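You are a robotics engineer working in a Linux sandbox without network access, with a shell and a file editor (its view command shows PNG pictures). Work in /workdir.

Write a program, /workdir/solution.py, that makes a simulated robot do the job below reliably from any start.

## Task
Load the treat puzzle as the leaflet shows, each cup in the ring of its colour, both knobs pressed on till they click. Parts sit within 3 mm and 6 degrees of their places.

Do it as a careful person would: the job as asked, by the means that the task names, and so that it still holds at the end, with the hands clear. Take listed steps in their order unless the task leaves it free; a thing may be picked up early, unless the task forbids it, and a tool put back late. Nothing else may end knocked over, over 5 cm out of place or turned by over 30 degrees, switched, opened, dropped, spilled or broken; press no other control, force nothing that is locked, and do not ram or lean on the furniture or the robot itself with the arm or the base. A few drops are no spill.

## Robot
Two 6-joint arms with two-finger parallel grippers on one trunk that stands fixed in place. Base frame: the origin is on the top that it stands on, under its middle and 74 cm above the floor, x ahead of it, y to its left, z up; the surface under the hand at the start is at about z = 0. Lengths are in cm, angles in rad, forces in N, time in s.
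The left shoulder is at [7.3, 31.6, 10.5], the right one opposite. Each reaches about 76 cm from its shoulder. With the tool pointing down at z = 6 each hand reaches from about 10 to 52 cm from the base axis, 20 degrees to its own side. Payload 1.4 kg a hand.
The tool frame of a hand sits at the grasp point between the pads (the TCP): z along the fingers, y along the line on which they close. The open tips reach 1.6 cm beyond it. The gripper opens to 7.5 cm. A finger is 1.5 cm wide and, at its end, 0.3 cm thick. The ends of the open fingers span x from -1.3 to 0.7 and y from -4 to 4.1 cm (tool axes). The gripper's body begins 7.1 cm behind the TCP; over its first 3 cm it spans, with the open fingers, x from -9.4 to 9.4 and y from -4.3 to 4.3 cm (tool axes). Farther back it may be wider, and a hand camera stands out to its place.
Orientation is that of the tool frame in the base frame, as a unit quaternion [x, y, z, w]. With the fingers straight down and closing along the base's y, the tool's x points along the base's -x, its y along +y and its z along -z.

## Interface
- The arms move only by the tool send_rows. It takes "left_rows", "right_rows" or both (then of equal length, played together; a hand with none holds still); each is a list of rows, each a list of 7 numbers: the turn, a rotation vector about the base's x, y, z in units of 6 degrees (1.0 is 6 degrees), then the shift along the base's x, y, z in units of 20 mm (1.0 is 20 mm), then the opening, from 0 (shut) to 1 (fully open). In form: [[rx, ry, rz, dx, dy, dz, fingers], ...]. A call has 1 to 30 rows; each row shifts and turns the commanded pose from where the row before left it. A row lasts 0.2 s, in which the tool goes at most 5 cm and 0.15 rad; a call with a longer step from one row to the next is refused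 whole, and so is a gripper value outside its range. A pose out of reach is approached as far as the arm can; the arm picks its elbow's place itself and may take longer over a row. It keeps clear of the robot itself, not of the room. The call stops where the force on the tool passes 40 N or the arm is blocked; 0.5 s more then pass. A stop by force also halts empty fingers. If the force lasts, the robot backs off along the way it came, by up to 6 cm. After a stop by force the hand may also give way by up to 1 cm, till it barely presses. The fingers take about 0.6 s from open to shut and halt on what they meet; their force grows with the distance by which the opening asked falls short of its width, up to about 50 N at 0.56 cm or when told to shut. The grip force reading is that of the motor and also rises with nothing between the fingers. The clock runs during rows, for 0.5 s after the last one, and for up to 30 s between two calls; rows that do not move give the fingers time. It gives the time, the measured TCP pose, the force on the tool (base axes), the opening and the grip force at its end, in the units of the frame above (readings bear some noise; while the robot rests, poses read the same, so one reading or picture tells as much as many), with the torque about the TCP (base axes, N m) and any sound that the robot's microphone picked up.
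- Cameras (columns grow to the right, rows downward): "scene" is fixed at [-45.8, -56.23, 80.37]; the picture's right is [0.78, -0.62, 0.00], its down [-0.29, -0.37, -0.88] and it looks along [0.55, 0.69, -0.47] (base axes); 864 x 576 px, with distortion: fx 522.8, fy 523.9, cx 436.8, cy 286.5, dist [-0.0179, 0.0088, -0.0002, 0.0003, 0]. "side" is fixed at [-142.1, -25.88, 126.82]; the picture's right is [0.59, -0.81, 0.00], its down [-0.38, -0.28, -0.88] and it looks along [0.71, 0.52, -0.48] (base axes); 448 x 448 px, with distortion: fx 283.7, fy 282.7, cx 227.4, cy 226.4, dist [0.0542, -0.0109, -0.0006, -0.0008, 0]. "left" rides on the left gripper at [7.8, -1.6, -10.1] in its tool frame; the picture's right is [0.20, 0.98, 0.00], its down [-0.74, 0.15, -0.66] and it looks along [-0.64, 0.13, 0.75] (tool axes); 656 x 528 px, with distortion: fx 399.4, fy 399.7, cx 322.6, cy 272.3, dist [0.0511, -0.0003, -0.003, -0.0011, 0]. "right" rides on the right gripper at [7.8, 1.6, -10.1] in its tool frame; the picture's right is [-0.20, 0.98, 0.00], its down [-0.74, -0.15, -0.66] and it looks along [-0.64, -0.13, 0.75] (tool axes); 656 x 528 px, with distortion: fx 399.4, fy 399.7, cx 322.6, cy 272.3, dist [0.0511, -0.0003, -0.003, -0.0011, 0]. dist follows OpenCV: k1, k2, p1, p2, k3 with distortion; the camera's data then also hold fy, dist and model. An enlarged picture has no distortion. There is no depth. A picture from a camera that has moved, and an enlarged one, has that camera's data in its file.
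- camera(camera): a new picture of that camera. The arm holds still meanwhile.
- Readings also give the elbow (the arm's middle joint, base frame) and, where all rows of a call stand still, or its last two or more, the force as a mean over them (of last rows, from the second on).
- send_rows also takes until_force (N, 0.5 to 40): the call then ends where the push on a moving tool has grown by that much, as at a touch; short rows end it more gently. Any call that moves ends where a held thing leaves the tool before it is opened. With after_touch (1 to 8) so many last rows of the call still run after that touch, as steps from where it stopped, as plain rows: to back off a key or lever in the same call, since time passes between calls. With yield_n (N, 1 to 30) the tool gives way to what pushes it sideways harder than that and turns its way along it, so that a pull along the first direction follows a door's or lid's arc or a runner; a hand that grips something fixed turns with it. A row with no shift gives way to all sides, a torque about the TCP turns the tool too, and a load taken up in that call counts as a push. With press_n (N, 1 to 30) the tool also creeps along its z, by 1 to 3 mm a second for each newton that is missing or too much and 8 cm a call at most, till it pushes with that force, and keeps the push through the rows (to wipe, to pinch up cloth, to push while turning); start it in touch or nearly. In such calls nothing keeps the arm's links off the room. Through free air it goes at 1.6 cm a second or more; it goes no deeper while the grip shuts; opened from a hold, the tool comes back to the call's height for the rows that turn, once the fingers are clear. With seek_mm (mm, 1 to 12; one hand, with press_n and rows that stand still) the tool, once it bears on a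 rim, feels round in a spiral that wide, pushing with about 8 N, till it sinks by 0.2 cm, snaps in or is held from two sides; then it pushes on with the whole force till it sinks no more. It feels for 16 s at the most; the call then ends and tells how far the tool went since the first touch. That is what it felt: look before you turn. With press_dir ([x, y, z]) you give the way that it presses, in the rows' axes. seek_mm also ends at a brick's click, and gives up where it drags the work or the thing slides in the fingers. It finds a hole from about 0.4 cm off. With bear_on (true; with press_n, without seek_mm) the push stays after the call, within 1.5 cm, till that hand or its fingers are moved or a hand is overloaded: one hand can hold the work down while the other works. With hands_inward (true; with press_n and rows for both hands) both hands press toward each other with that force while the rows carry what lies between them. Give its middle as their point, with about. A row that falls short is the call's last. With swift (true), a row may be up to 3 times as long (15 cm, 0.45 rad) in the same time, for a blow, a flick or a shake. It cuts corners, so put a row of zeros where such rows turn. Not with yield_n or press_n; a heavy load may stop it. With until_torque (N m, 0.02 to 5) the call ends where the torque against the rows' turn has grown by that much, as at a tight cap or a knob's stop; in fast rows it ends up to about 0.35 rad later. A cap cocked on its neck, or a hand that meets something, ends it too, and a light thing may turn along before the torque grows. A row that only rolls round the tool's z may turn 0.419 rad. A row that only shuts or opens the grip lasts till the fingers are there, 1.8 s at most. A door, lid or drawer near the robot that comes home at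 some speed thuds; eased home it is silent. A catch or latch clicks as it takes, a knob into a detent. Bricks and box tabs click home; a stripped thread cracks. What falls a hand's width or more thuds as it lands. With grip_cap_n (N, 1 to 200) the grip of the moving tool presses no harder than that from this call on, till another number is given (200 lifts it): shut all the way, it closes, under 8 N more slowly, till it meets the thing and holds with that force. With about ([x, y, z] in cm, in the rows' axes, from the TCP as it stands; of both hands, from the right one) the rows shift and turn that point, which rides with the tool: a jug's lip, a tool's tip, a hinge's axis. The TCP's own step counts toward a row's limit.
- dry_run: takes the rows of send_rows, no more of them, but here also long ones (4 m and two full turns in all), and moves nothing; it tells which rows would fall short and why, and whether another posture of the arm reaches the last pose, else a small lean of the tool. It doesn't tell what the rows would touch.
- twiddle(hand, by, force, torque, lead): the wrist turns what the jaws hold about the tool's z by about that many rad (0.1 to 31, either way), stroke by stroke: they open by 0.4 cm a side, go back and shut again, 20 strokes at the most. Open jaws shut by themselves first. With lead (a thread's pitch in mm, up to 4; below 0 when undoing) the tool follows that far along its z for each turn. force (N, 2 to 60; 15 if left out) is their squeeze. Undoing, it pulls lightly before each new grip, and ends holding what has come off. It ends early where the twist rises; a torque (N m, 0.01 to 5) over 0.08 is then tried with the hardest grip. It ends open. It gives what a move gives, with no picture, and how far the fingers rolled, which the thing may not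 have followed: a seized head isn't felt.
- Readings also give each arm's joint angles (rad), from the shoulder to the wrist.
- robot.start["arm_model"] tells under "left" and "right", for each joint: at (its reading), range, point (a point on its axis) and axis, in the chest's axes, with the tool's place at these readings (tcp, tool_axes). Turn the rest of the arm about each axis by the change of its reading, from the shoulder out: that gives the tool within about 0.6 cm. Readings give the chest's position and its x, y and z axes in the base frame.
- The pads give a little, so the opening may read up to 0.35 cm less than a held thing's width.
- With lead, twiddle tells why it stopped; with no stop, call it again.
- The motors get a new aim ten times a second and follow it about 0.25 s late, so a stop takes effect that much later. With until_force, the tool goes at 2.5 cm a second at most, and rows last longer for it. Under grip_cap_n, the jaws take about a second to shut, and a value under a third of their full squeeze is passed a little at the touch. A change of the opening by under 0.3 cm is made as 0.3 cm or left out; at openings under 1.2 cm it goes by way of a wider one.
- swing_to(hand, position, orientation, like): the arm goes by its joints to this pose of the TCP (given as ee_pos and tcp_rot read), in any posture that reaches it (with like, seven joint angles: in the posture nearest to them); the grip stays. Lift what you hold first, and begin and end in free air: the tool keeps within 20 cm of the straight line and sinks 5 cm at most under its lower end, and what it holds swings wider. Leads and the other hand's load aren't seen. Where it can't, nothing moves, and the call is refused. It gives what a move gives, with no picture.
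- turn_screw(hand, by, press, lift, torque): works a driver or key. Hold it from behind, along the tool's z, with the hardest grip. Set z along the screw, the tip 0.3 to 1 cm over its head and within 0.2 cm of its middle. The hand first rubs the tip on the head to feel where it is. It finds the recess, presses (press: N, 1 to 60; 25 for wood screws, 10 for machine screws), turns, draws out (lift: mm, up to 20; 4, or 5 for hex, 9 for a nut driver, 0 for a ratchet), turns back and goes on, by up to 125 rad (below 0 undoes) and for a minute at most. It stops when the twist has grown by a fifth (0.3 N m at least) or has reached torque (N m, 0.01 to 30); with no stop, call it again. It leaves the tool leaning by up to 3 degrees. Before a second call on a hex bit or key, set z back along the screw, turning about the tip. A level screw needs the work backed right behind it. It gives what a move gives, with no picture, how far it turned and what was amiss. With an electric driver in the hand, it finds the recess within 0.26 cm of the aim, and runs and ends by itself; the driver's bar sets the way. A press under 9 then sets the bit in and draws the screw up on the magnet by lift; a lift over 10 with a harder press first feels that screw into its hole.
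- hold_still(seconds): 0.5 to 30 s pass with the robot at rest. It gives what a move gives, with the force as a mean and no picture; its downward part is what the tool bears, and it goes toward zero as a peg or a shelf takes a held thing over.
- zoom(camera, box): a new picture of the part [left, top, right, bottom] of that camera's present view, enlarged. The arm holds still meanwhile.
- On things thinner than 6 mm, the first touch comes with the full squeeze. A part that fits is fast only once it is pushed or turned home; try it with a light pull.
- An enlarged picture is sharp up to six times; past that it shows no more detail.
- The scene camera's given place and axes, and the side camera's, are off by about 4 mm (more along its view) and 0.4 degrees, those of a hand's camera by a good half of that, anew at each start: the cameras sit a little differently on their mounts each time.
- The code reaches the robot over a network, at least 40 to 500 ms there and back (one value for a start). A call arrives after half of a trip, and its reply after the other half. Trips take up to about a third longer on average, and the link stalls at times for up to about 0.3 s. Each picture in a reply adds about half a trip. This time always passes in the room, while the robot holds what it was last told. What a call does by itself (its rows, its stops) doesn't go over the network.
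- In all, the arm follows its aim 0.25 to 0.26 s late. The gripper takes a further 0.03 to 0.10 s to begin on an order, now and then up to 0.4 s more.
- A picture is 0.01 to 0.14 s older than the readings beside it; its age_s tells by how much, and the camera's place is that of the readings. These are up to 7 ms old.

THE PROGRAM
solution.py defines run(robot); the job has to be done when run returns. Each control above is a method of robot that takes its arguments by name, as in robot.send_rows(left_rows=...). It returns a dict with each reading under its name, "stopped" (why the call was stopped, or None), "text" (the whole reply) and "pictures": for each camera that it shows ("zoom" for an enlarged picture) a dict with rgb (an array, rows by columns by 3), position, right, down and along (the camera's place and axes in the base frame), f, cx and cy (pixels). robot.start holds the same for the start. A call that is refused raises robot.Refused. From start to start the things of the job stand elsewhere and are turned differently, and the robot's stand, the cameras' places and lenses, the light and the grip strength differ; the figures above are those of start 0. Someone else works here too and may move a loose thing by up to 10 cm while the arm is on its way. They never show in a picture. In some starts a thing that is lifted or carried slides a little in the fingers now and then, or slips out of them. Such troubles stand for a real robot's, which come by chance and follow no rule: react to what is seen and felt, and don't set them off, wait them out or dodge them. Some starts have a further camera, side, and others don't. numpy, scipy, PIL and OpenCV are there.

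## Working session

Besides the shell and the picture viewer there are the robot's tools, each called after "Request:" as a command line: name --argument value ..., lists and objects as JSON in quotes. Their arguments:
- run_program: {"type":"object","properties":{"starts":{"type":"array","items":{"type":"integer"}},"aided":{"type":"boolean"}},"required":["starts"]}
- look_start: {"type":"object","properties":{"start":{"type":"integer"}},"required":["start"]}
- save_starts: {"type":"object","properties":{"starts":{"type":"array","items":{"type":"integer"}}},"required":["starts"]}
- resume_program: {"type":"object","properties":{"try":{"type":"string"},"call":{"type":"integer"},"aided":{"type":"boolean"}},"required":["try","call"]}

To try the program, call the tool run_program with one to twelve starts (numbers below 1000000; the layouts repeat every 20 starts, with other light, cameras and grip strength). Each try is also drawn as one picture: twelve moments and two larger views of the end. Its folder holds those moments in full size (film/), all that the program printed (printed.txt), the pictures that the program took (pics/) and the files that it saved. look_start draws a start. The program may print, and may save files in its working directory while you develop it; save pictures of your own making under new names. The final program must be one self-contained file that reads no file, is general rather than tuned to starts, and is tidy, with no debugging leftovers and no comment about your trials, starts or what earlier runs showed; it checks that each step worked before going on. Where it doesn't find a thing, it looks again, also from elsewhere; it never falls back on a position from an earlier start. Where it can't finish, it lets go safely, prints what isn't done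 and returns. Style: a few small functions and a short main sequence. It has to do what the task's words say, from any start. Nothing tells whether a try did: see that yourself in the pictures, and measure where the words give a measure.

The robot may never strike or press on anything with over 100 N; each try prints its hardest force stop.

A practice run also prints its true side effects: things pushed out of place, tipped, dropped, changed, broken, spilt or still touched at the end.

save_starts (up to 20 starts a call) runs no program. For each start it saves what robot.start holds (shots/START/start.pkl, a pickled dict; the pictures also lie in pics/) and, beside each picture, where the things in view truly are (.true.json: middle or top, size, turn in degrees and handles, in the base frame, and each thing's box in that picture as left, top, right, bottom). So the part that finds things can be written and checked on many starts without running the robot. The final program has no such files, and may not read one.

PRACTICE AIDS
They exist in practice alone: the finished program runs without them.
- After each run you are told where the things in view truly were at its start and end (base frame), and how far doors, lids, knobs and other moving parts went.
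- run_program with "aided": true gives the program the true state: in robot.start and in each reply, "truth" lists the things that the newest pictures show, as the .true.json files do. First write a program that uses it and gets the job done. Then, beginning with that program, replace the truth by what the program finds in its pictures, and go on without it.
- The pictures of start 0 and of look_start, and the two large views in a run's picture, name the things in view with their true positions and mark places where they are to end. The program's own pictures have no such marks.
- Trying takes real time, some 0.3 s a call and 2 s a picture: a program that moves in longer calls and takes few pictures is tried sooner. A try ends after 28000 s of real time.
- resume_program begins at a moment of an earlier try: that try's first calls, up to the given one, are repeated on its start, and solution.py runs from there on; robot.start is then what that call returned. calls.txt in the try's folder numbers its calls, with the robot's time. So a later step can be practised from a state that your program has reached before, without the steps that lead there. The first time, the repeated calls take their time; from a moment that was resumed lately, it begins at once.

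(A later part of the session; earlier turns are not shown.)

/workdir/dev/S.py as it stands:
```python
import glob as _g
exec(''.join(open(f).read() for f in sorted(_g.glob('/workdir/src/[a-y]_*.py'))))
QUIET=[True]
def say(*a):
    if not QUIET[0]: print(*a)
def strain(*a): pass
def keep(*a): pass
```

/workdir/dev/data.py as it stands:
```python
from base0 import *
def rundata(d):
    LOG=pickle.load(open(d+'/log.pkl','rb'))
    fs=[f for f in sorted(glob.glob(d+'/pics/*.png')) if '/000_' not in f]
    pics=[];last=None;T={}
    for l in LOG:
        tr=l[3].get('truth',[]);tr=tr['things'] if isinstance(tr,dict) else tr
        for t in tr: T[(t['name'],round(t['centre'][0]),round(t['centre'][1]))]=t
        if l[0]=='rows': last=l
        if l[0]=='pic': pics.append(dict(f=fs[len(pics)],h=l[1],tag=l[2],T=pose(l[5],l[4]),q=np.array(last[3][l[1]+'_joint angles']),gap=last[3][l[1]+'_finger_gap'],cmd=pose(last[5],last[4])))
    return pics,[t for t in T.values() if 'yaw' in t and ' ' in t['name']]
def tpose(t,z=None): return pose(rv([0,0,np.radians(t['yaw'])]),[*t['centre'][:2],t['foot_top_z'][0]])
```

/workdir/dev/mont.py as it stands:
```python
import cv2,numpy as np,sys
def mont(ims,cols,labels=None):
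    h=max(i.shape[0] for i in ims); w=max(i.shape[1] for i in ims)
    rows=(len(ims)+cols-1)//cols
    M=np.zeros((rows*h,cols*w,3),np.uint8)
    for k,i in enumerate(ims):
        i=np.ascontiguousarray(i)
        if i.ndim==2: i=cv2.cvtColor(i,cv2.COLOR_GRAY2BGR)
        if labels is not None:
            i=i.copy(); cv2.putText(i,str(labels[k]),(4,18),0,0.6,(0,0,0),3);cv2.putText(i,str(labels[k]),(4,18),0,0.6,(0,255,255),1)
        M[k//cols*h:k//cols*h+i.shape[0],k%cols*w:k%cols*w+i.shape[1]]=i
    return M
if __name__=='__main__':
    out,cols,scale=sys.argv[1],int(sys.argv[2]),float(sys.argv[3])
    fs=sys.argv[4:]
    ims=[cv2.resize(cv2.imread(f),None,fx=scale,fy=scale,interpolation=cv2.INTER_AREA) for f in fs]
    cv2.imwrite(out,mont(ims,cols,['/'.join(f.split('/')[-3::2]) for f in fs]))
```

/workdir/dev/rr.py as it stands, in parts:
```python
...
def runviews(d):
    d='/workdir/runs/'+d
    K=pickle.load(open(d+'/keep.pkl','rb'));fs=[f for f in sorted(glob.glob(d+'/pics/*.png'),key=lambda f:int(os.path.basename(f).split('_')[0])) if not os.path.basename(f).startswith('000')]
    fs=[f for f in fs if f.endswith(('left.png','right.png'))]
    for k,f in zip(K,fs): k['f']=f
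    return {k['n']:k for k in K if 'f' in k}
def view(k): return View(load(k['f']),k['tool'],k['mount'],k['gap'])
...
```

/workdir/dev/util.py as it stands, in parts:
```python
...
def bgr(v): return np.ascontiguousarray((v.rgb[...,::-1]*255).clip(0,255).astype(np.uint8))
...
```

```bash
cd /workdir/runs; for s in 3 7 13 17; do echo == $s; grep -E "PLAN|SETBACK|RESULT|STRAIN|SLID|press|NOTE|REFUSED" 015_start$s/log.txt | cut -c1-170; done
```

```text
== 3
#22 39s PLAN liver treat True left -0.1 tilt 0 [32.3 36.3  3.1] 15 [29.9 18.3  4. ] -47
#51 86s RESULT liver treat [-0.2 -0.1  0.1] 56 0.78
#53 86s PLAN liver treat True left 0.0 tilt 0 [33.1 48.9  3.3] 30 [29.7 13.5  4. ] -47
#93 145s RESULT liver treat [-0.1  0.9  0.1] 56 0.78
#95 145s PLAN liver treat True left 0.3 tilt -8 [41.2 34.2  3.3] 0 [29.5  8.9  4. ] 58
#146 216s RESULT liver treat [0.6 0.9 0. ] 63 0.88
#148 216s PLAN mint treat True left -0.2 tilt 0 [36.  41.6  3.3] 15 [23.3 18.1  4. ] -32
#174 259s RESULT mint treat [-0.3 -1.   0. ] 53 0.74
#176 259s PLAN mint treat True left -0.0 tilt 0 [25.2 45.2  3.3] 60 [22.9  8.8  3.9] 13
#204 306s RESULT mint treat [1.7 0.5 0.2] 72 1.0
#206 306s PLAN mint treat True left 0.1 tilt -1 [40.1 42.   3. ] 15 [36.4 17.3  4. ] -122
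#210 317s SETBACK the mint treat has moved
#216 322s PLAN mint treat True left 0.1 tilt 0 [37.5 48.6  3.3] 30 [36.4 17.3  4. ] -122
#257 382s RESULT mint treat [-0.9 -1.1  0.2] 56 0.78
#259 382s PLAN mint treat True left 0.7 tilt 0 [43.1 29.2  2.1] -75 [36.2  8.6  4. ] 58
#299 446s RESULT mint treat [ 0.8  0.2 -0. ] 58 0.81
#322 491s PLAN bone True right 3.0 tilt -23 [ 38.7 -17.    3.3] 87 [30.2 12.7  4.4] 89
#364 551s RESULT bone [-0.2 -0.7 -0.2] 94 0.8
#369 555s PLAN red cup True right 2.5 tilt -24 [ 30.2 -21.5   3.4] 15 [23.4 17.8  4.6] 61
#422 628s RESULT red cup [-0.1 -0.6  0.1] 30 1.0
#425 634s PLAN yellow cup True left 0.2 tilt -8 [ 23.  -10.8   3.3] -75 [23.  10.3  4.6] 14
#456 686s RESULT yellow cup [ 0.5 -0.2 -0. ] 24 1.0
#458 686s PLAN blue cup True left 1.4 tilt -16 [ 29.4 -12.7   3.8] -60 [36.1 17.6  4.6] -32
#486 731s RESULT blue cup [-0.6 -1.   0. ] 26 1.0
#490 731s PLAN purple cup True left 1.2 tilt -16 [ 11.3 -17.    3.2] -105 [36.2  9.   4.6] 28
#496 746s    STRAIN [ -2.8  -0.8 -16. ] [-0.8 -1.3 -0.1]
#497 747s    STRAIN [ -3.8  -0.8 -20.2] [ 0.4 -0.6  0.6]
#498 748s    STRAIN [ -5.4  -0.9 -24.4] [ 0.2 -1.   0.5]
#499 750s    STRAIN [ -7.   -1.1 -28.5] [-0.4 -0.4  0.5]
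#500 751s SETBACK something is in the hand's way
#511 756s PLAN purple cup True left 1.3 tilt -16 [ 11.5 -17.8   3.5] -150 [36.2  9.   4.6] 28
#548 816s RESULT purple cup [ 0.8 -0.6 -0. ] 27 1.0
#550 816s PLAN knob True left -0.1 tilt 0 [30.2 44.4  3. ] 30 [30.2 22.6  6.6] -77
#584 867s    STRAIN [-13.    3.3  -9.7] [ 0.  -1.8  7.2]
#585 869s    STRAIN [-14.8   3.1 -12. ] [ 0.6 -1.6  7.7]
#587 872s    press 12 {} [29.98, 22.5, 6.77] [ 1.6 -1.2 10.5] False
#588 874s NOTE send_rows ['heard: snap']
#588 874s    press 16 {} [29.93, 22.42, 6.66] [ 0.7 -1.3 14. ] True
#594 879s PLAN knob True left 0.1 tilt 0 [23.5 40.   3.9] 30 [29.5  4.7  6.6] 59
#633 937s    press 12 {} [29.45, 4.28, 6.84] [ 0.6  2.  10.2] False
#634 939s NOTE send_rows ['heard: snap']
#634 939s    press 16 {} [29.42, 4.34, 6.71] [ 0.5  3.1 13.1] True
== 7
#24 49s PLAN liver treat True left -0.1 tilt 0 [37.4 39.5  3.2] 0 [24.7 15.1  4. ] -38
#54 100s RESULT liver treat [-0.1  0.8  0.1] 62 0.86
#56 100s PLAN liver treat True left 0.1 tilt 0 [30.9 49.7  3.2] 15 [29.4 15.2  4. ] -37
#94 162s RESULT liver treat [-0.8  1.  -0. ] 61 0.85
#99 166s PLAN liver treat True left 0.3 tilt 0 [22.4 44.3  3.3] 45 [33.8 15.9  4. ] 8
#130 215s RESULT liver treat [-0.6 -0.5  0.1] 64 0.89
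#132 215s PLAN mint treat True left 0.0 tilt 0 [32.8 32.1  3.1] 0 [25.5  8.3  4. ] 38
#164 268s RESULT mint treat [ 0.  -1.3 -0. ] 56 0.78
#166 268s PLAN mint treat True left 0.2 tilt 0 [26.9 39.3  3.2] 30 [35.   9.3  4. ] 68
#195 318s RESULT mint treat [ 0.8  0.2 -0.1] 51 0.71
#197 318s PLAN mint treat True left -0.2 tilt 0 [36.6 44.2  3.3] 30 [23.9 21.4  4. ] -37
#226 368s RESULT mint treat [0.5 1.6 0.1] 54 0.75
#228 368s PLAN mint treat True left 0.1 tilt 0 [35.5 49.4  3.2] 30 [33.1 22.5  4. ] -97
#239 392s NOTE send_rows ['stopped in row 14 (left hand): the held thing left the tool; the commanded pose is now the measured one']
#240 393s SETBACK the mint treat has slipped
#246 397s PLAN mint treat False left 0.2 tilt 35 [34.1 37.5  3.5] 120 [34.8 49.1  3. ] 30
#261 434s NOTE send_rows ['stopped in row 24 (left hand): the held thing left the tool; the commanded pose is now the measured one']
#271 442s PLAN mint treat True left -0.0 tilt 0 [32.5 44.9  3.3] 30 [31.7 22.7  4. ] -97
#301 494s RESULT mint treat [-0.7  0.6  0.2] 49 0.68
#330 544s PLAN bone True right 4.3 tilt -30 [ 39.3 -15.5   3.2] 84 [30.  14.3  4.4] 6
#357 591s    STRAIN [ 3.6  5.7 13.5] [ 0.3  1.9 -0.2]
#366 603s    STRAIN [ 7.9 13.1 -1.1] [-3.  -2.   0.5]
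#367 605s    STRAIN [ 8.4 13.7 -0.2] [-0.5 -1.6  0.4]
#368 606s    STRAIN [ 9.  14.2  1. ] [-1.6 -2.7 -0.2]
#369 607s    STRAIN [ 9.7 14.8  0.5] [-3.  -3.9  1.2]
#374 613s RESULT bone [ 0.1  0.9 -0.2] 66 0.59
#376 613s PLAN red cup True right 0.5 tilt -8 [ 30.9 -19.1   3.3] 30 [25.6  8.9  4.6] 66
#417 675s RESULT red cup [-1.3  0.1  0. ] 24 1.0
#424 687s PLAN yellow cup True left 1.1 tilt 8 [ 11.7 -16.8   2.7] 30 [34.6  9.2  4.6] -129
#450 735s RESULT yellow cup [ 0.5  0.4 -0. ] 12 1.0
#452 735s PLAN blue cup True left 0.5 tilt -8 [28.3 -8.7  3.1] -60 [24.2 21.1  4.6] -52
#483 786s RESULT blue cup [ 0.1 -0.3 -0. ] 18 0.75
#485 786s PLAN purple cup True left 0.0 tilt 0 [14.9 -6.9  2.5] -75 [33.1 22.6  4.5] -97
#497 810s    held [ 0.1  0.1 -2.3] [ 0.6 -5.6  0.1] 26 40 0.85 SLID
#517 839s RESULT purple cup [-0.3 -1.1  0. ] 15 1.0
#519 839s PLAN knob True left -0.0 tilt 0 [23.7 49.2  3.5] 45 [20.8 14.3  6.6] -22
#532 868s SETBACK the knob has turned in the fingers
#547 893s PLAN knob True left 0.0 tilt 0 [22.8 50.   3. ] 45 [20.8 14.3  6.6] 8
#575 938s    press 12 {} [20.73, 14.04, 6.51] [ 1.4 -0.3 11.5] False
#576 940s NOTE send_rows ['heard: snap']
#576 940s    press 16 {} [20.78, 14.04, 6.41] [ 0.  0. 16.] True
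#582 946s PLAN knob True left 0.3 tilt 0 [26.7 31.2  3.2] 0 [38.2 16.4  6.6] -127
#624 1009s    press 12 {} [38.26, 16.67, 6.91] [-1.6 -0.3 10. ] False
#625 1011s NOTE send_rows ['heard: snap']
#625 1011s    press 16 {} [38.2, 16.63, 6.78] [-2.4 -1.1 13.5] True
== 13
#16 28s PLAN liver treat True left -0.1 tilt 0 [30.4 29.9  3.2] 0 [22.7 11.4  4. ] -37
#52 86s RESULT liver treat [0.3 0.8 0.1] 50 0.69
#54 86s PLAN liver treat True left 0.1 tilt 0 [32.1 46.2  3.1] 15 [26.6  9.5  4. ] -52
#89 147s RESULT liver treat [0.3 0.7 0.1] 47 0.65
#91 147s PLAN liver treat True left 0.4 tilt -8 [38.3 33.1  2.9] 0 [30.4  7.9  4. ] -37
#119 198s RESULT liver treat [-0.1  0.8  0.2] 63 0.88
#121 198s PLAN mint treat True left -0.0 tilt 0 [36.1 27.7  2.9] 0 [19.9  5.   4. ] 8
#154 254s RESULT mint treat [-0.3 -0.7  0.1] 53 0.74
#156 254s PLAN mint treat True left 0.2 tilt 0 [30.7 39.1  3.1] 15 [28.3  1.5  4. ] 53
#202 329s RESULT mint treat [ 1.   0.9 -0.1] 55 0.76
#204 329s PLAN mint treat True left -0.1 tilt -1 [37.  45.2  3.2] 45 [24.7 17.3  4. ] -52
#237 387s RESULT mint treat [0.8 0.1 0.1] 49 0.68
#242 393s PLAN mint treat True left 0.0 tilt 0 [20.6 40.8  3.6] 30 [33.4 14.   4. ] -127
#266 439s RESULT mint treat [-0.7 -0.8  0.1] 53 0.74
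#275 452s PLAN bone True right 2.7 tilt 0 [ 39.2 -18.9   3.1] 90 [26.8  9.7  4.3] 158
#308 506s RESULT bone [ 0.1  0.1 -0.1] 86 0.7
#313 512s PLAN red cup True right -0.1 tilt -7 [ 31.6 -23.2   3.2] 15 [19.2  4.6  4.6] 55
#342 563s RESULT red cup [-0.7 -1.3  0. ] 21 1.0
#371 625s PLAN yellow cup True right -0.0 tilt -8 [  8.7 -11.5   3. ] 75 [28.2  1.6  4.6] 83
#402 680s RESULT yellow cup [-0.1  0.1 -0. ] 23 1.0
#405 686s PLAN blue cup True left 0.7 tilt -16 [28.6 -9.8  3.6] -60 [24.6 18.3  4.6] -80
#436 741s RESULT blue cup [-0.8  0.6 -0. ] 26 1.0
#441 746s PLAN purple cup True right 2.9 tilt -24 [ 23.  -23.8   4.1] 0 [33.3 13.6  4.6] 53
#477 806s RESULT purple cup [-0.8 -0.5  0. ] 28 1.0
#480 812s PLAN knob True left -0.0 tilt 0 [23.8 32.2  3.4] 0 [18.7 13.2  6.6] -36
#509 861s    press 12 {} [18.22, 12.8, 6.57] [ 0.7 -0.4 12.1] False
#510 863s NOTE send_rows ['heard: snap']
#510 863s    press 16 {} [18.25, 12.78, 6.47] [ 2.3 -1.2 14.4] True
#516 869s PLAN knob True left 0.8 tilt -8 [38.9 39.3  3.5] 0 [34.6  6.4  6.6] -52
#545 920s    press 12 {} [34.62, 6.38, 6.41] [ 0.8 -0.3 10.9] False
#546 922s    press 16 {} [34.63, 6.38, 6.36] [-1.1  0.6 13.9] False
#547 924s NOTE send_rows ['heard: snap']
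#547 924s    press 20 {} [34.58, 6.37, 6.21] [-0.6  0.2 17.7] True
== 17
#24 50s PLAN liver treat True left -0.1 tilt 0 [33.  37.3  3. ] 15 [24.6 15.5  4. ] -27
#57 104s RESULT liver treat [-0.4  0.7  0.1] 61 0.85
#59 104s PLAN liver treat True left 0.1 tilt 0 [36.7 46.8  3. ] 30 [29.4 15.3  4. ] -27
#90 157s RESULT liver treat [-0.6  1.2  0.1] 59 0.82
#92 157s PLAN liver treat True left 0.5 tilt -8 [40.8 46.2  3.2] 0 [33.6 15.8  4. ] -12
#137 232s SETBACK the liver treat does not go in
#153 261s PLAN liver treat True left 0.5 tilt 0 [41.3 46.4  3.3] -75 [33.8 15.9  4. ] 3
#185 316s RESULT liver treat [-0.8  1.3  0.2] 61 0.85
#187 316s PLAN mint treat True left 0.0 tilt 0 [32.8 31.7  3.2] 0 [25.   8.9  4. ] 33
#221 372s RESULT mint treat [ 0.   0.8 -0.1] 66 0.92
#223 372s PLAN mint treat True left 0.2 tilt 0 [37.5 39.3  3.2] 15 [34.4  8.9  4. ] 63
#238 401s    held [ 2.  -0.  -4.9] [-0.  -5.9 -0. ] 16 35 0.92 SLID
#252 424s RESULT mint treat [ 0.6  0.9 -0.2] 64 0.89
#254 424s PLAN mint treat True left -0.2 tilt 0 [30.2 46.7  3.1] 30 [24.6 22.   4. ] -27
#283 475s RESULT mint treat [0.3 0.1 0.1] 46 0.64
#288 479s PLAN mint treat True left 0.0 tilt 0 [22.7 42.3  3.1] 30 [33.4 22.3  4. ] -102
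#319 531s RESULT mint treat [0.1 0.6 0.1] 46 0.64
#324 538s PLAN bone True right 4.0 tilt 8 [ 37.4 -14.4   3.2] 88 [29.1 15.6  4.4] -177
#371 611s RESULT bone [-0.3  0.1 -0.2] 90 0.68
#388 644s PLAN red cup True right 0.2 tilt -9 [ 24.9 -23.6   3.1] 15 [24.8  8.4  4.6] 67
#422 700s RESULT red cup [-0.7 -0.2 -0. ] 21 1.0
#425 706s PLAN yellow cup True left 0.9 tilt -8 [ 22.7 -10.7   3.3] -75 [34.6  9.9  4.6] 67
#459 766s RESULT yellow cup [-0.  -0.2  0. ] 24 1.0
#461 766s PLAN blue cup True left 0.7 tilt -16 [29.9 -9.6  3.8] -60 [24.4 22.3  4.6] -57
#494 824s RESULT blue cup [-0.5 -0.2 -0.1] 26 1.0
#499 824s PLAN purple cup True left 0.8 tilt -16 [ 13.5 -15.7   3.1] -105 [33.6 22.6  4.6] -87
#529 877s RESULT purple cup [0.5 0.4 0. ] 21 0.78
#531 877s PLAN knob True left -0.0 tilt 0 [24.  35.2  3.6] 15 [20.6 15.2  6.6] -27
#561 928s    press 12 {} [20.55, 14.63, 6.6] [ 1.8 -0.1  9.8] False
#562 930s NOTE send_rows ['heard: snap']
#562 930s    press 16 {} [20.59, 14.62, 6.51] [ 3.2 -0.4 14.2] True
#568 936s PLAN knob True left 0.6 tilt 0 [42.3 33.9  3.5] 75 [38.1 15.4  6.6] -132
#600 992s    press 12 {} [38.28, 16.06, 6.73] [-1.9 -2.4  9.9] False
#601 994s    press 16 {} [38.24, 16.07, 6.67] [-2.  -0.7 13.9] False
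#602 996s NOTE send_rows ['heard: snap']
#602 996s    press 20 {} [38.22, 16.07, 6.54] [-3.8 -1.5 18.8] True
```

View /workdir/runs/015_start7/film.png

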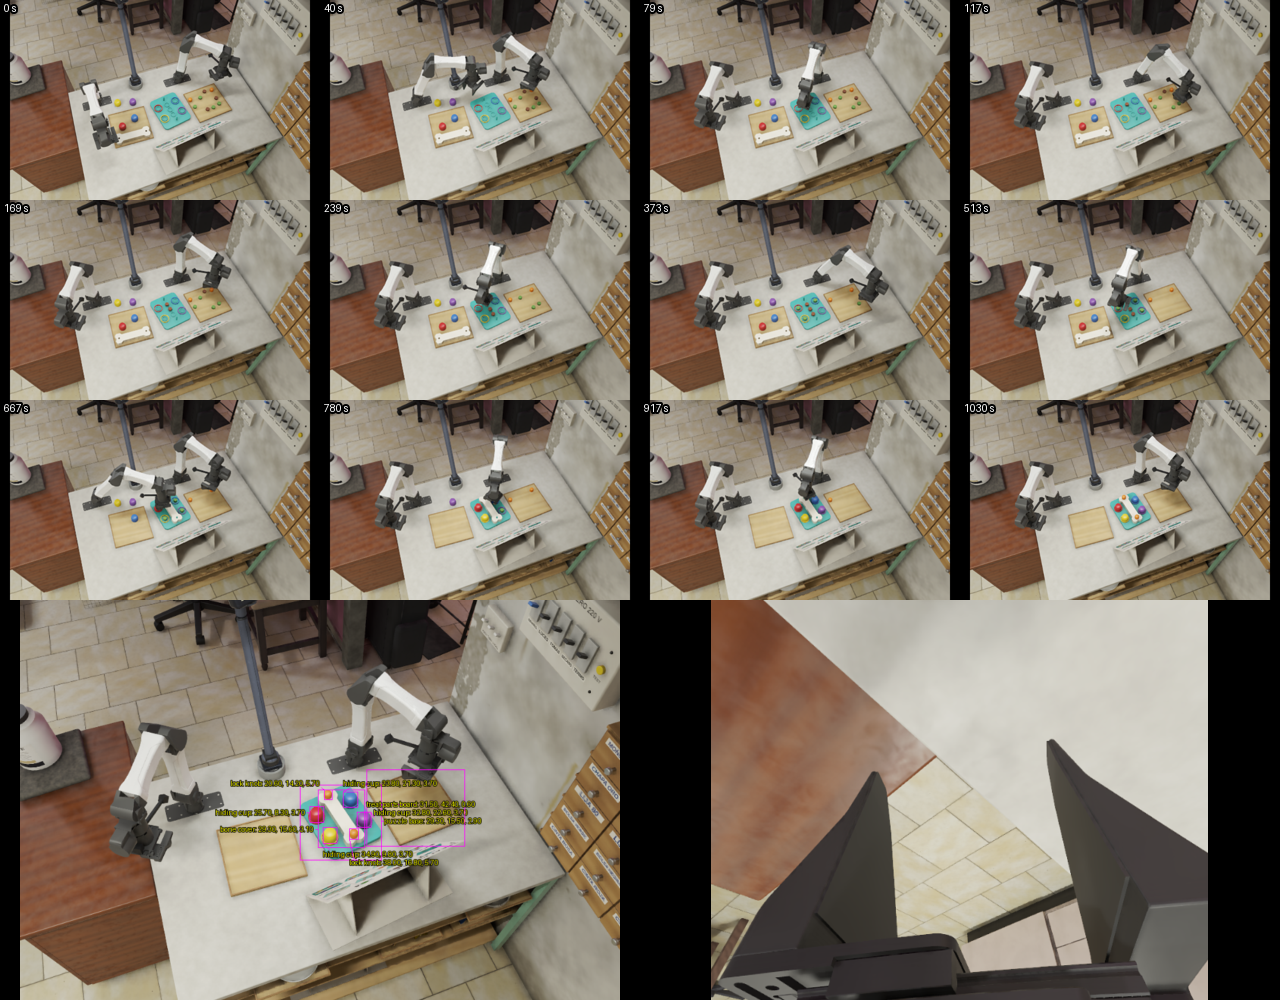

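```bash
cd /workdir/runs; f(){ awk -v a=$2 -v b=$3 '{n=substr($1,2)+0; if(n>=a&&n<=b)print}' $1/log.txt | cut -c1-200; }; echo S3; f 015_start3 206 216; f 015_start3 490 525; echo S17; f 015_start17 92 185; sed -n '494,503p' 015_start3/calls.txt | cut -c1-300; ls 015_start3/pics | head -5; cat ../dev/rr.py ../dev/util.py
```

```text
S3
#206 306s PLAN mint treat True left 0.1 tilt -1 [40.1 42.   3. ] 15 [36.4 17.3  4. ] -122
#208 311s    base 21 0.1
#208 311s    base 0 0.0
#208 311s    seen left mint[43.1 29.3 -0. ] mint[40.6 42.   0.8]
#210 317s    pick [0. 0. 0.] 0 0.0
#210 317s SETBACK the mint treat has moved
#214 322s    seen left mint[37.5 48.6  1.1] mint[43.2 29.2 -0. ]
#216 322s PLAN mint treat True left 0.1 tilt 0 [37.5 48.6  3.3] 30 [36.4 17.3  4. ] -122
#490 731s PLAN purple cup True left 1.2 tilt -16 [ 11.3 -17.    3.2] -105 [36.2  9.   4.6] 28
#492 737s    seen left purp[ 11.1 -17.9   0.7]
#494 741s    pick [ 0.5 -0.3  0.7] 66 0.92
#496 746s    STRAIN [ -2.8  -0.8 -16. ] [-0.8 -1.3 -0.1]
#497 747s    STRAIN [ -3.8  -0.8 -20.2] [ 0.4 -0.6  0.6]
#498 748s    STRAIN [ -5.4  -0.9 -24.4] [ 0.2 -1.   0.5]
#499 750s    STRAIN [ -7.   -1.1 -28.5] [-0.4 -0.4  0.5]
#500 751s SETBACK something is in the hand's way
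#504 756s    seen left purp[ 11.2 -18.    0.7]
#505 756s DRY left hand would fall short: row 3, 4 (row 3: the arm would meet the robot's body; short by 3.8 cm and 0.0 rad; no clear posture re
#506 756s DRY left hand would fall short: row 4, 5 (row 4: the arm would meet the robot's body; short by 3.8 cm and 0.0 rad; no clear posture re
#507 756s DRY left hand would fall short: row 4, 5 (row 4: the arm would meet the robot's body; short by 3.7 cm and 0.0 rad; no clear posture re
#508 756s DRY left hand would fall short: row 4 (row 4: the arm would meet the other arm; short by 0.7 cm and 0.0 rad; no clear posture reaches 
#509 756s DRY left hand would fall short: row 5, 6 (row 5: the arm would meet the robot's body; short by 3.6 cm and 0.0 rad; no clear posture re
#511 756s PLAN purple cup True left 1.3 tilt -16 [ 11.5 -17.8   3.5] -150 [36.2  9.   4.6] 28
#513 760s    seen left purp[ 11.2 -18.    0.6]
#518 768s    pick [0.5 0.  1. ] 61 0.85
#524 777s    pick [-2.7 -0.2  0.4] 58 0.81
S17
#92 157s PLAN liver treat True left 0.5 tilt -8 [40.8 46.2  3.2] 0 [33.6 15.8  4. ] -12
#94 162s    seen left knob[41.  35.4  0.8] live[41.3 46.5  1. ]
#96 168s    pick [ 0.6  0.2 -1.8] 67 0.93
#98 171s    pick [ 0.1 -0.2 -0.3] 66 0.92
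#100 175s    shut [-0.4 -1.  -2.8] 2.41
#104 182s    held [ 0.9  0.1 -0.2] [-0.   0.1 -0. ] 30 29 0.86 
#104 182s    base 158 0.68
#104 182s    base 158 0.68
#104 182s    seen left 
#106 188s    sight 129 0.56 [-0.4 -1.  -0.1]
#106 188s       truth: est-true mm [-0.2  0.8  0.3] tilt 1 base [29.3, 15.7] 5.0
#106 188s    miss [ 0.  -0.1  5.3]
#112 196s    sight 127 0.56 [-0.1  0.1  0.2]
#112 196s       truth: est-true mm [-0.2  0.7  1.1] tilt 1 base [29.3, 15.7] 5.0
#112 196s    miss [-0.  -0.1 -0.9]
#113 198s      lower [-1.6  0.6  3. ] [-1.   0.4  2.4] [-0.8  1.4  0.6]
#114 199s      lower [-1.5  0.7  2.8] [ 0.2 -0.2  2.2] [ 0.4  0.8 -3.3]
#115 201s      lower [-1.5  0.6  2.6] [-1.8  0.1  4.9] [ 1.9  0.3 -5.9]
#116 202s      lower [-1.2  1.   2.5] [-1.9  0.6  5.3] [ 3.1 -0.7 -8.4]
#118 203s    sight 128 0.55 [ 0.3  0.6 -0.1]
#118 203s    seated? [-1.9  0.4  3.2]
#121 207s    held [ 0.4 -0.1 -0.4] [-0.   0.1  0. ] 27 30 0.79 
#121 207s    base 161 0.69
#121 207s    base 160 0.69
#121 207s    seen left 
#124 215s    sight 131 0.57 [-0.   0.   0.1]
#124 215s       truth: est-true mm [0.  0.1 0.8] tilt 1 base [29.3, 15.7] 5.0
#124 215s    miss [ 1.2 -0.5  2.8]
#130 223s    sight 126 0.55 [-0.3 -0.7  0.4]
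#130 223s       truth: est-true mm [0.2 0.5 0.4] tilt 1 base [29.3, 15.7] 5.0
#130 223s    miss [ 0.4 -0.3  0.4]
#131 225s      lower [-0.6  1.7  4.2] [ 0.5 -0.9  0.8] [-1.3  0.6  3.4]
#132 227s      lower [-0.2 -0.4  2.4] [0.4 0.  2.6] [-2.3 -0.4 -0.4]
#133 228s      lower [0.  0.9 2.3] [ 0.3 -0.5  3.6] [-1.8  0.4 -3.3]
#134 230s      lower [-0.3 -0.4  2.2] [ 0.1 -0.2  5.2] [-2.3 -0.6 -5.6]
#135 231s      lower [0.2 0.4 2. ] [-1.6 -0.5  6.6] [-2.   0.5 -7.6]
#137 232s    sight 124 0.55 [-0.1 -0.1 -0.3]
#137 232s    seated? [ 0.1 -0.2  2.9]
#137 232s SETBACK the liver treat does not go in
#141 246s      lower [ 1.   0.9 16.8] [ 0.3 -0.6  0.9] [-2.6 -0.1 -4.4]
#142 247s      lower [ 0.7 -0.5 13.6] [ 0.8 -0.2  1. ] [-2.5 -1.4 -3.2]
#143 249s      lower [-0.9  0.1 11.6] [1.8 0.  3.1] [-2.5  0.3 -4.8]
#144 250s      lower [-0.3 -1.2 11. ] [0.6 1.  5.9] [-1.6 -0.3 -7.6]
#145 252s      lower [-0.9  0.2 10.8] [ 0.  -0.1  6.9] [ -1.5   1.3 -10.4]
#146 253s      lower [-0.5 -0.3 10.7] [-0.5 -0.3  7.9] [ -0.3  -0.1 -13.3]
#151 261s    seen left knob[41.  35.3  0.8] live[41.3 46.4  1.1]
#153 261s PLAN liver treat True left 0.5 tilt 0 [41.3 46.4  3.3] -75 [33.8 15.9  4. ] 3
#155 266s    base 52 0.67
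#155 266s    base 61 0.71
#155 266s    seen left live[41.6 46.4  1. ] mint[37.3 40.   1. ] mint[31.9 32.8  1.1]
#158 273s    pick [ 0.2 -0.5 -0.8] 68 0.94
#160 276s    pick [ 0.1  0.  -0.2] 64 0.89
#162 280s    shut [ 0.2  0.9 -1.4] 2.39
#166 287s    held [-0.7  0.1 -0.8] [-0. -0. -0.] 35 34 1.0 
#166 287s    base 187 0.75
#166 287s    base 187 0.75
#166 287s    seen left mint[32.8 31.7  1.1] knob[42.1 34.4  1.1]
#169 294s    sight 141 0.57 [-0.8 -0.4  0.2]
#169 294s       truth: est-true mm [ 0.4  0.3 -0.1] tilt 1 base [29.3, 15.7] 5.0
#169 294s    miss [-0.5  0.6  1.9]
#175 303s    sight 135 0.56 [ 0.5 -0.7  0.2]
#175 303s       truth: est-true mm [ 0.2  1.1 -0.1] tilt 0 base [29.3, 15.7] 5.0
#175 303s    miss [ 0.3  0.3 -0.1]
#176 305s      lower [-1.6  0.6  4.2] [2.2 0.3 0.4] [0.6 1.6 4. ]
#177 306s      lower [ 0.5 -0.   1.7] [ 1.  -0.4  0.4] [-0.3  1.8  0.9]
#178 307s      lower [-0.3  0.2  0.8] [1.6 0.1 2.5] [-0.   1.6  0.4]
#179 309s      lower [-0.4 -0.   0.8] [0.4 0.2 3.2] [ 0.2  1.7 -0.6]
#180 310s      lower [-0.3  0.1  0.7] [-0.3 -0.7  2.1] [ 0.4  1.6 -1.1]
#181 310s    sight 130 0.54 [-0.2 -0.1  0. ]
#181 310s    seated? [-0.1  0.2  0.8]
#185 316s    sight 170 0.67 [-1.2 -0.9 -0. ]
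#185 316s RESULT liver treat [-0.8  1.3  0.2] 61 0.85
#185 316s       truth: est-true mm [-0.   1.1 -0.3] tilt 0 base [29.3, 15.7] 5.0
494 741.1 s camera
495 744.4 s send_rows
496 745.8 s send_rows
497 747.1 s send_rows
498 748.5 s send_rows
499 749.7 s send_rows
500 750.7 s swing_to
501 752.0 s send_rows
502 754.5 s send_rows
503 755.6 s send_rows
000_left.json
000_left.png
000_right.json
000_right.png
000_scene.json
from util import *
import os
def runviews(d):
    d='/workdir/runs/'+d
    K=pickle.load(open(d+'/keep.pkl','rb'));fs=[f for f in sorted(glob.glob(d+'/pics/*.png'),key=lambda f:int(os.path.basename(f).split('_')[0])) if not os.path.basename(f).startswith('000')]
    fs=[f for f in fs if f.endswith(('left.png','right.png'))]
    for k,f in zip(K,fs): k['f']=f
    return {k['n']:k for k in K if 'f' in k}
def view(k): return View(load(k['f']),k['tool'],k['mount'],k['gap'])
def kind(n): return [k for k in KINDS if k.name==n][0]
import S,cv2,json,glob,pickle,numpy as np
from S import *
from scipy.optimize import least_squares
from mont import mont
from vis0 import load,draw
from data import rundata,tpose
np.set_printoptions(precision=2,suppress=True,linewidth=170)
def campose(p): return pose(p['position'],Rotation.from_matrix(np.array([p['right'],p['down'],p['along']]).T).as_matrix())
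def bgr(v): return np.ascontiguousarray((v.rgb[...,::-1]*255).clip(0,255).astype(np.uint8))
def overlay(v,items,im=None,sc=1):
    if im is None:
        im=bgr(v);cs,_=cv2.findContours(np.uint8(v.clear),cv2.RETR_LIST,1);cv2.drawContours(im,cs,-1,(255,128,0))
        im=cv2.resize(im,None,fx=sc,fy=sc,interpolation=cv2.INTER_CUBIC)
    for o,T in items:
        P,px,n,off,found,inv_=v.observe(o,T,3);ok=found&inv_&(abs(off)<1.5)
        draw(im,px[~ok],(0,0,255),sc);draw(im,px[ok],(255,255,255) if o is not S.bone_outline else (0,160,0),sc)
    return im
def crop(im,c,w):
    return cv2.getRectSubPix(im,(2*w,2*w),(float(round(c[0]))+.5,float(round(c[1]))+.5))
def rectify(v,T,z,x0,x1,y0,y1,sc,grid=True):
    X,Y=np.meshgrid(np.arange(x0,x1,1/sc),np.arange(y0,y1,1/sc))
    im=v.sample(bgr(v),v.project(apply(T,np.dstack([X,Y,0*X+z]))))
    if grid:
      for x in range(int(np.ceil(x0)),int(x1)+1):
        cv2.putText(im,str(x),(int((x-x0)*sc),12),0,.4,(0,0,255))
        for y in range(int(np.ceil(y0)),int(y1)+1): cv2.drawMarker(im,(round((x-x0)*sc),round((y-y0)*sc)),(0,0,255),0,5)
    return im
```

```bash
cd /workdir/runs; cat > ../dev/f.sh <<'E'
#!/bin/bash
awk -v a=$2 -v b=$3 '{n=substr($1,2)+0; if(n>=a&&n<=b)print}' /workdir/runs/$1/log.txt | cut -c1-200
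E
chmod +x ../dev/f.sh; f=../dev/f.sh; $f 015_start7 228 272; $f 015_start7 330 374;  $f 015_start7 519 547; $f 015_start3 560 588
cd ../dev; cat mont.py; python3 - <<'E'
from rr import *
K=runviews('015_start7')
print([n for n in K if 228<n<275 or 519<n<550])
ims=[bgr(view(K[n])) for n in K if 240<n<275 or 526<n<548]
cv2.imwrite('/tmp/a.png',np.vstack([np.hstack([cv2.resize(i,None,fx=.6,fy=.6) for i in (ims+[ims[0]*0]*4)[k:k+4]]) for k in range(0,len(ims),4)]))
E
```

```text
#228 368s PLAN mint treat True left 0.1 tilt 0 [35.5 49.4  3.2] 30 [33.1 22.5  4. ] -97
#230 373s    seen left mint[35.3 49.4  1.1]
#232 379s    pick [ 1.1  0.2 -1.4] 70 0.97
#234 381s    pick [-0.4  0.  -0. ] 72 1.0
#236 385s    shut [-0.7 -0.8 -3.6] 2.48
#239 392s NOTE send_rows ['stopped in row 14 (left hand): the held thing left the tool; the commanded pose is now the measured one']
#240 393s SETBACK the mint treat has slipped
#244 397s    base 123 0.83
#244 397s    base 123 0.83
#244 397s    seen left mint[34.8 36.3  2.4]L0.00 knob[26.4 31.9  1. ]
#246 397s PLAN mint treat False left 0.2 tilt 35 [34.1 37.5  3.5] 120 [34.8 49.1  3. ] 30
#248 406s    base 105 0.69
#248 406s    base 107 0.7
#248 406s    seen left mint[34.1 36.   1.7]L0.03 knob[25.6 31.7  0.6]
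#253 416s    pick [ 0.7 -0.5 -2.2] 72 1.0
#255 419s    pick [ 1.2  0.6 -0.5] 72 1.0
#258 425s    shut [-0.5 -0.  -1.5] 2.48
#261 434s NOTE send_rows ['stopped in row 24 (left hand): the held thing left the tool; the commanded pose is now the measured one']
#266 439s    seen left 
#268 442s LOOK left [37. 41.] [33.2 39.7]
#269 442s    base 0 0.0
#269 442s    base 1 1.0
#269 442s    seen left mint[32.5 44.9  1.1] knob[23.5 49.8  0.9]
#271 442s PLAN mint treat True left -0.0 tilt 0 [32.5 44.9  3.3] 30 [31.7 22.7  4. ] -97
#330 544s PLAN bone True right 4.3 tilt -30 [ 39.3 -15.5   3.2] 84 [30.  14.3  4.4] 6
#332 549s    base 193 0.78
#332 549s    base 193 0.78
#332 549s    seen right blue[27.7 -8.7  0.7] bone[ 39.3 -13.9   0.4]
#335 556s    pick [-1.2  3.   1. ] 101 0.78
#341 565s    pick [ 0.8 -2.6  0.3] 95 0.7
#343 569s    shut [-1.3 -0.  -1.9] 4.55
#347 576s    held [-0.4 -0.1  0.3] [ 0.2  0.  -0. ] 40 42 0.37 
#347 576s    base 76 0.72
#347 576s    base 77 0.73
#347 576s    seen right 
#351 583s    sight 87 0.69 [ 0.1 -1.5  1.3]
#351 583s       truth: est-true mm [-0.3  0.2 -0.1] tilt 1 base [29.3, 15.5] 9.0
#351 583s    miss [1.1 2.  1.9]
#353 585s    sight 88 0.65 [ 0.4 -0.2  0.1]
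#353 585s       truth: est-true mm [-0.3 -0.  -0.2] tilt 1 base [29.3, 15.5] 9.0
#353 585s    miss [-0.2 -0.2 -0.2]
#354 587s      lower [-0.2  0.2 39.3] [-0.1  1.6 -0.8] [3.4 3.  9.8]
#355 588s      lower [-0.1 -0.  37.8] [-0.4  0.9 -0.2] [3.4 3.4 8.9]
#356 589s      lower [-0.6 -0.6 33.3] [-0.7  1.5 -0.5] [ 3.2  4.7 13. ]
#357 591s    STRAIN [ 3.6  5.7 13.5] [ 0.3  1.9 -0.2]
#357 591s      lower [-0.4 -0.8 29.9] [ 0.3  1.9 -0.2] [ 3.6  5.7 13.5]
#358 592s      lower [-0.4 -0.6 28.5] [-0.3  0.9 -0.6] [ 4.1  6.4 10.5]
#359 594s      lower [-0.5 -0.9 25.6] [ 0.2  0.9 -0.4] [4.6 7.4 9.5]
#360 595s      lower [-0.2 -0.7 23.8] [-1.4 -0.1  0.2] [4.8 8.2 6.9]
#361 596s      lower [-0.4 -1.1 20.2] [-0.5 -0.3 -0.9] [5.1 9.4 6.2]
#362 598s      lower [-0.5 -0.5 16.5] [-1.1 -1.9  0.1] [ 5.4 10.   4.6]
#363 599s      lower [-0.4 -0.8 15. ] [-2.  -1.8 -0.5] [ 6.2 10.7  3.3]
#364 600s      lower [-0.3 -0.8 13.3] [-1.9 -2.9 -0.1] [ 6.5 11.6  2.1]
#365 602s      lower [-0.7 -0.7 12.3] [-0.4 -1.3  0.2] [ 7.3 12.5  0.2]
#366 603s    STRAIN [ 7.9 13.1 -1.1] [-3.  -2.   0.5]
#366 603s      lower [-0.5 -0.5 10.8] [-3.  -2.   0.5] [ 7.9 13.1 -1.1]
#367 605s    STRAIN [ 8.4 13.7 -0.2] [-0.5 -1.6  0.4]
#367 605s      lower [-0.5 -0.5  6.9] [-0.5 -1.6  0.4] [ 8.4 13.7 -0.2]
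#368 606s    STRAIN [ 9.  14.2  1. ] [-1.6 -2.7 -0.2]
#368 606s      lower [-0.6 -0.4  2.8] [-1.6 -2.7 -0.2] [ 9.  14.2  1. ]
#369 607s    STRAIN [ 9.7 14.8  0.5] [-3.  -3.9  1.2]
#369 607s      lower [-0.5 -0.3  0.7] [-3.  -3.9  1.2] [ 9.7 14.8  0.5]
#370 607s    sight 91 0.53 [-1.  -0.7 -0.8]
#370 607s    seated? [0.3 0.1 1.5]
#374 613s    sight 151 0.65 [-1.2 -0.6  4.2]
#374 613s RESULT bone [ 0.1  0.9 -0.2] 66 0.59
#374 613s       truth: est-true mm [-0.1 -0.2 -0.2] tilt 0 base [29.3, 15.5] 9.0
#519 839s PLAN knob True left -0.0 tilt 0 [23.7 49.2  3.5] 45 [20.8 14.3  6.6] -22
#521 846s    seen left knob[23.  49.9  0.9]
#524 853s    pick [-1.  -0.8  0.6] 72 1.0
#526 857s    pick [ 0.9  0.2 -0.7] 70 0.97
#528 861s    shut [-0.3  0.9 -0.9] 2.71
#532 868s    held [ 0.  -0.1 -0.2] [ 0. -0. -0.] 8 8 0.22 
#532 868s SETBACK the knob has turned in the fingers
#535 879s      lower [ 1.1  0.3 18.2] [-1.1  0.7  0.8] [ 1.   2.7 -2.6]
#536 881s      lower [ 0.4  0.2 15.7] [ 1.1  0.6 -0.4] [ 0.7  2.5 -3. ]
#537 882s      lower [-0.1 -0.1 13.8] [1.4 0.2 1.6] [ 0.9  2.6 -4. ]
#538 883s      lower [ 0.  -0.2 13.6] [0.1 0.7 4.6] [ 1.   2.9 -6.7]
#539 884s      lower [-0.1  0.  13.4] [-1.2 -0.1  6.2] [ 1.   2.8 -9.5]
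#540 886s      lower [-0.4 -0.2 13. ] [0.9 0.4 9.1] [  1.4   3.  -12.1]
#545 893s    seen left knob[22.8 50.   0.9]
#547 893s PLAN knob True left 0.0 tilt 0 [22.8 50.   3. ] 45 [20.8 14.3  6.6] 8
#562 840s    held [ 0.2  0.1 -0.1] [ 0. -0. -0.] 37 37 0.97 
#562 840s    base 105 0.58
#562 840s    base 107 0.59
#562 840s    seen left 
#565 844s    sight 90 0.52 [ 1.5  0.  -0.5]
#565 844s       truth: est-true mm [2.3 2.4 1.8] tilt 4 base [30.0, 14.5] -90.0
#565 844s    miss [ 0.2 -0.6  4.3]
#571 850s    sight 89 0.52 [ 0.1  0.3 -0. ]
#571 850s       truth: est-true mm [3.  3.2 1.4] tilt 4 base [30.0, 14.5] -90.0
#571 850s    miss [1.5 1.9 0.9]
#577 857s    sight 90 0.54 [-0.7 -1.2  0.2]
#577 857s       truth: est-true mm [2.7 3.5 1.8] tilt 4 base [30.0, 14.5] -90.0
#577 857s    miss [-0.3  0.6  0.3]
#578 859s      lower [ 0.7  0.2 14.8] [1.4 0.2 0.5] [-3.  -2.  -0.9]
#579 860s      lower [ 0.9  0.  14.3] [ 1.1 -0.7  3.3] [-3.9 -2.2 -3.4]
#580 862s      lower [ 1.6 -1.7  9.1] [ 0.8 -1.2  1.4] [-5.6 -0.7 -1.2]
#581 863s      lower [ 1.7 -0.8  6.9] [ 0.3 -1.5  0.5] [-6.7  1.6 -0.4]
#582 864s      lower [ 1.8 -0.5  4.6] [-0.7  0.   2.3] [-9.   2.1 -2.8]
#583 866s      lower [ 1.6 -0.6  4.1] [0.2 0.4 4.1] [-11.2   2.9  -7.1]
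#584 867s    STRAIN [-13.    3.3  -9.7] [ 0.  -1.8  7.2]
#584 867s      lower [ 1.3 -0.3  3.8] [ 0.  -1.8  7.2] [-13.    3.3  -9.7]
#585 869s    STRAIN [-14.8   3.1 -12. ] [ 0.6 -1.6  7.7]
#585 869s      lower [ 1.3 -1.4  3.7] [ 0.6 -1.6  7.7] [-14.8   3.1 -12. ]
#587 872s    press 12 {} [29.98, 22.5, 6.77] [ 1.6 -1.2 10.5] False
#588 874s NOTE send_rows ['heard: snap']
#588 874s    press 16 {} [29.93, 22.42, 6.66] [ 0.7 -1.3 14. ] True
import cv2,numpy as np,sys
def mont(ims,cols,labels=None):
    h=max(i.shape[0] for i in ims); w=max(i.shape[1] for i in ims)
    rows=(len(ims)+cols-1)//cols
    M=np.zeros((rows*h,cols*w,3),np.uint8)
    for k,i in enumerate(ims):
        i=np.ascontiguousarray(i)
        if i.ndim==2: i=cv2.cvtColor(i,cv2.COLOR_GRAY2BGR)
        if labels is not None:
            i=i.copy(); cv2.putText(i,str(labels[k]),(4,18),0,0.6,(0,0,0),3);cv2.putText(i,str(labels[k]),(4,18),0,0.6,(0,255,255),1)
        M[k//cols*h:k//cols*h+i.shape[0],k%cols*w:k%cols*w+i.shape[1]]=i
    return M
if __name__=='__main__':
    out,cols,scale=sys.argv[1],int(sys.argv[2]),float(sys.argv[3])
    fs=sys.argv[4:]
    ims=[cv2.resize(cv2.imread(f),None,fx=scale,fy=scale,interpolation=cv2.INTER_AREA) for f in fs]
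    cv2.imwrite(out,mont(ims,cols,['/'.join(f.split('/')[-3::2]) for f in fs]))
[230, 232, 234, 244, 248, 253, 255, 266, 269, 273, 521, 524, 526, 532, 545, 549]
```

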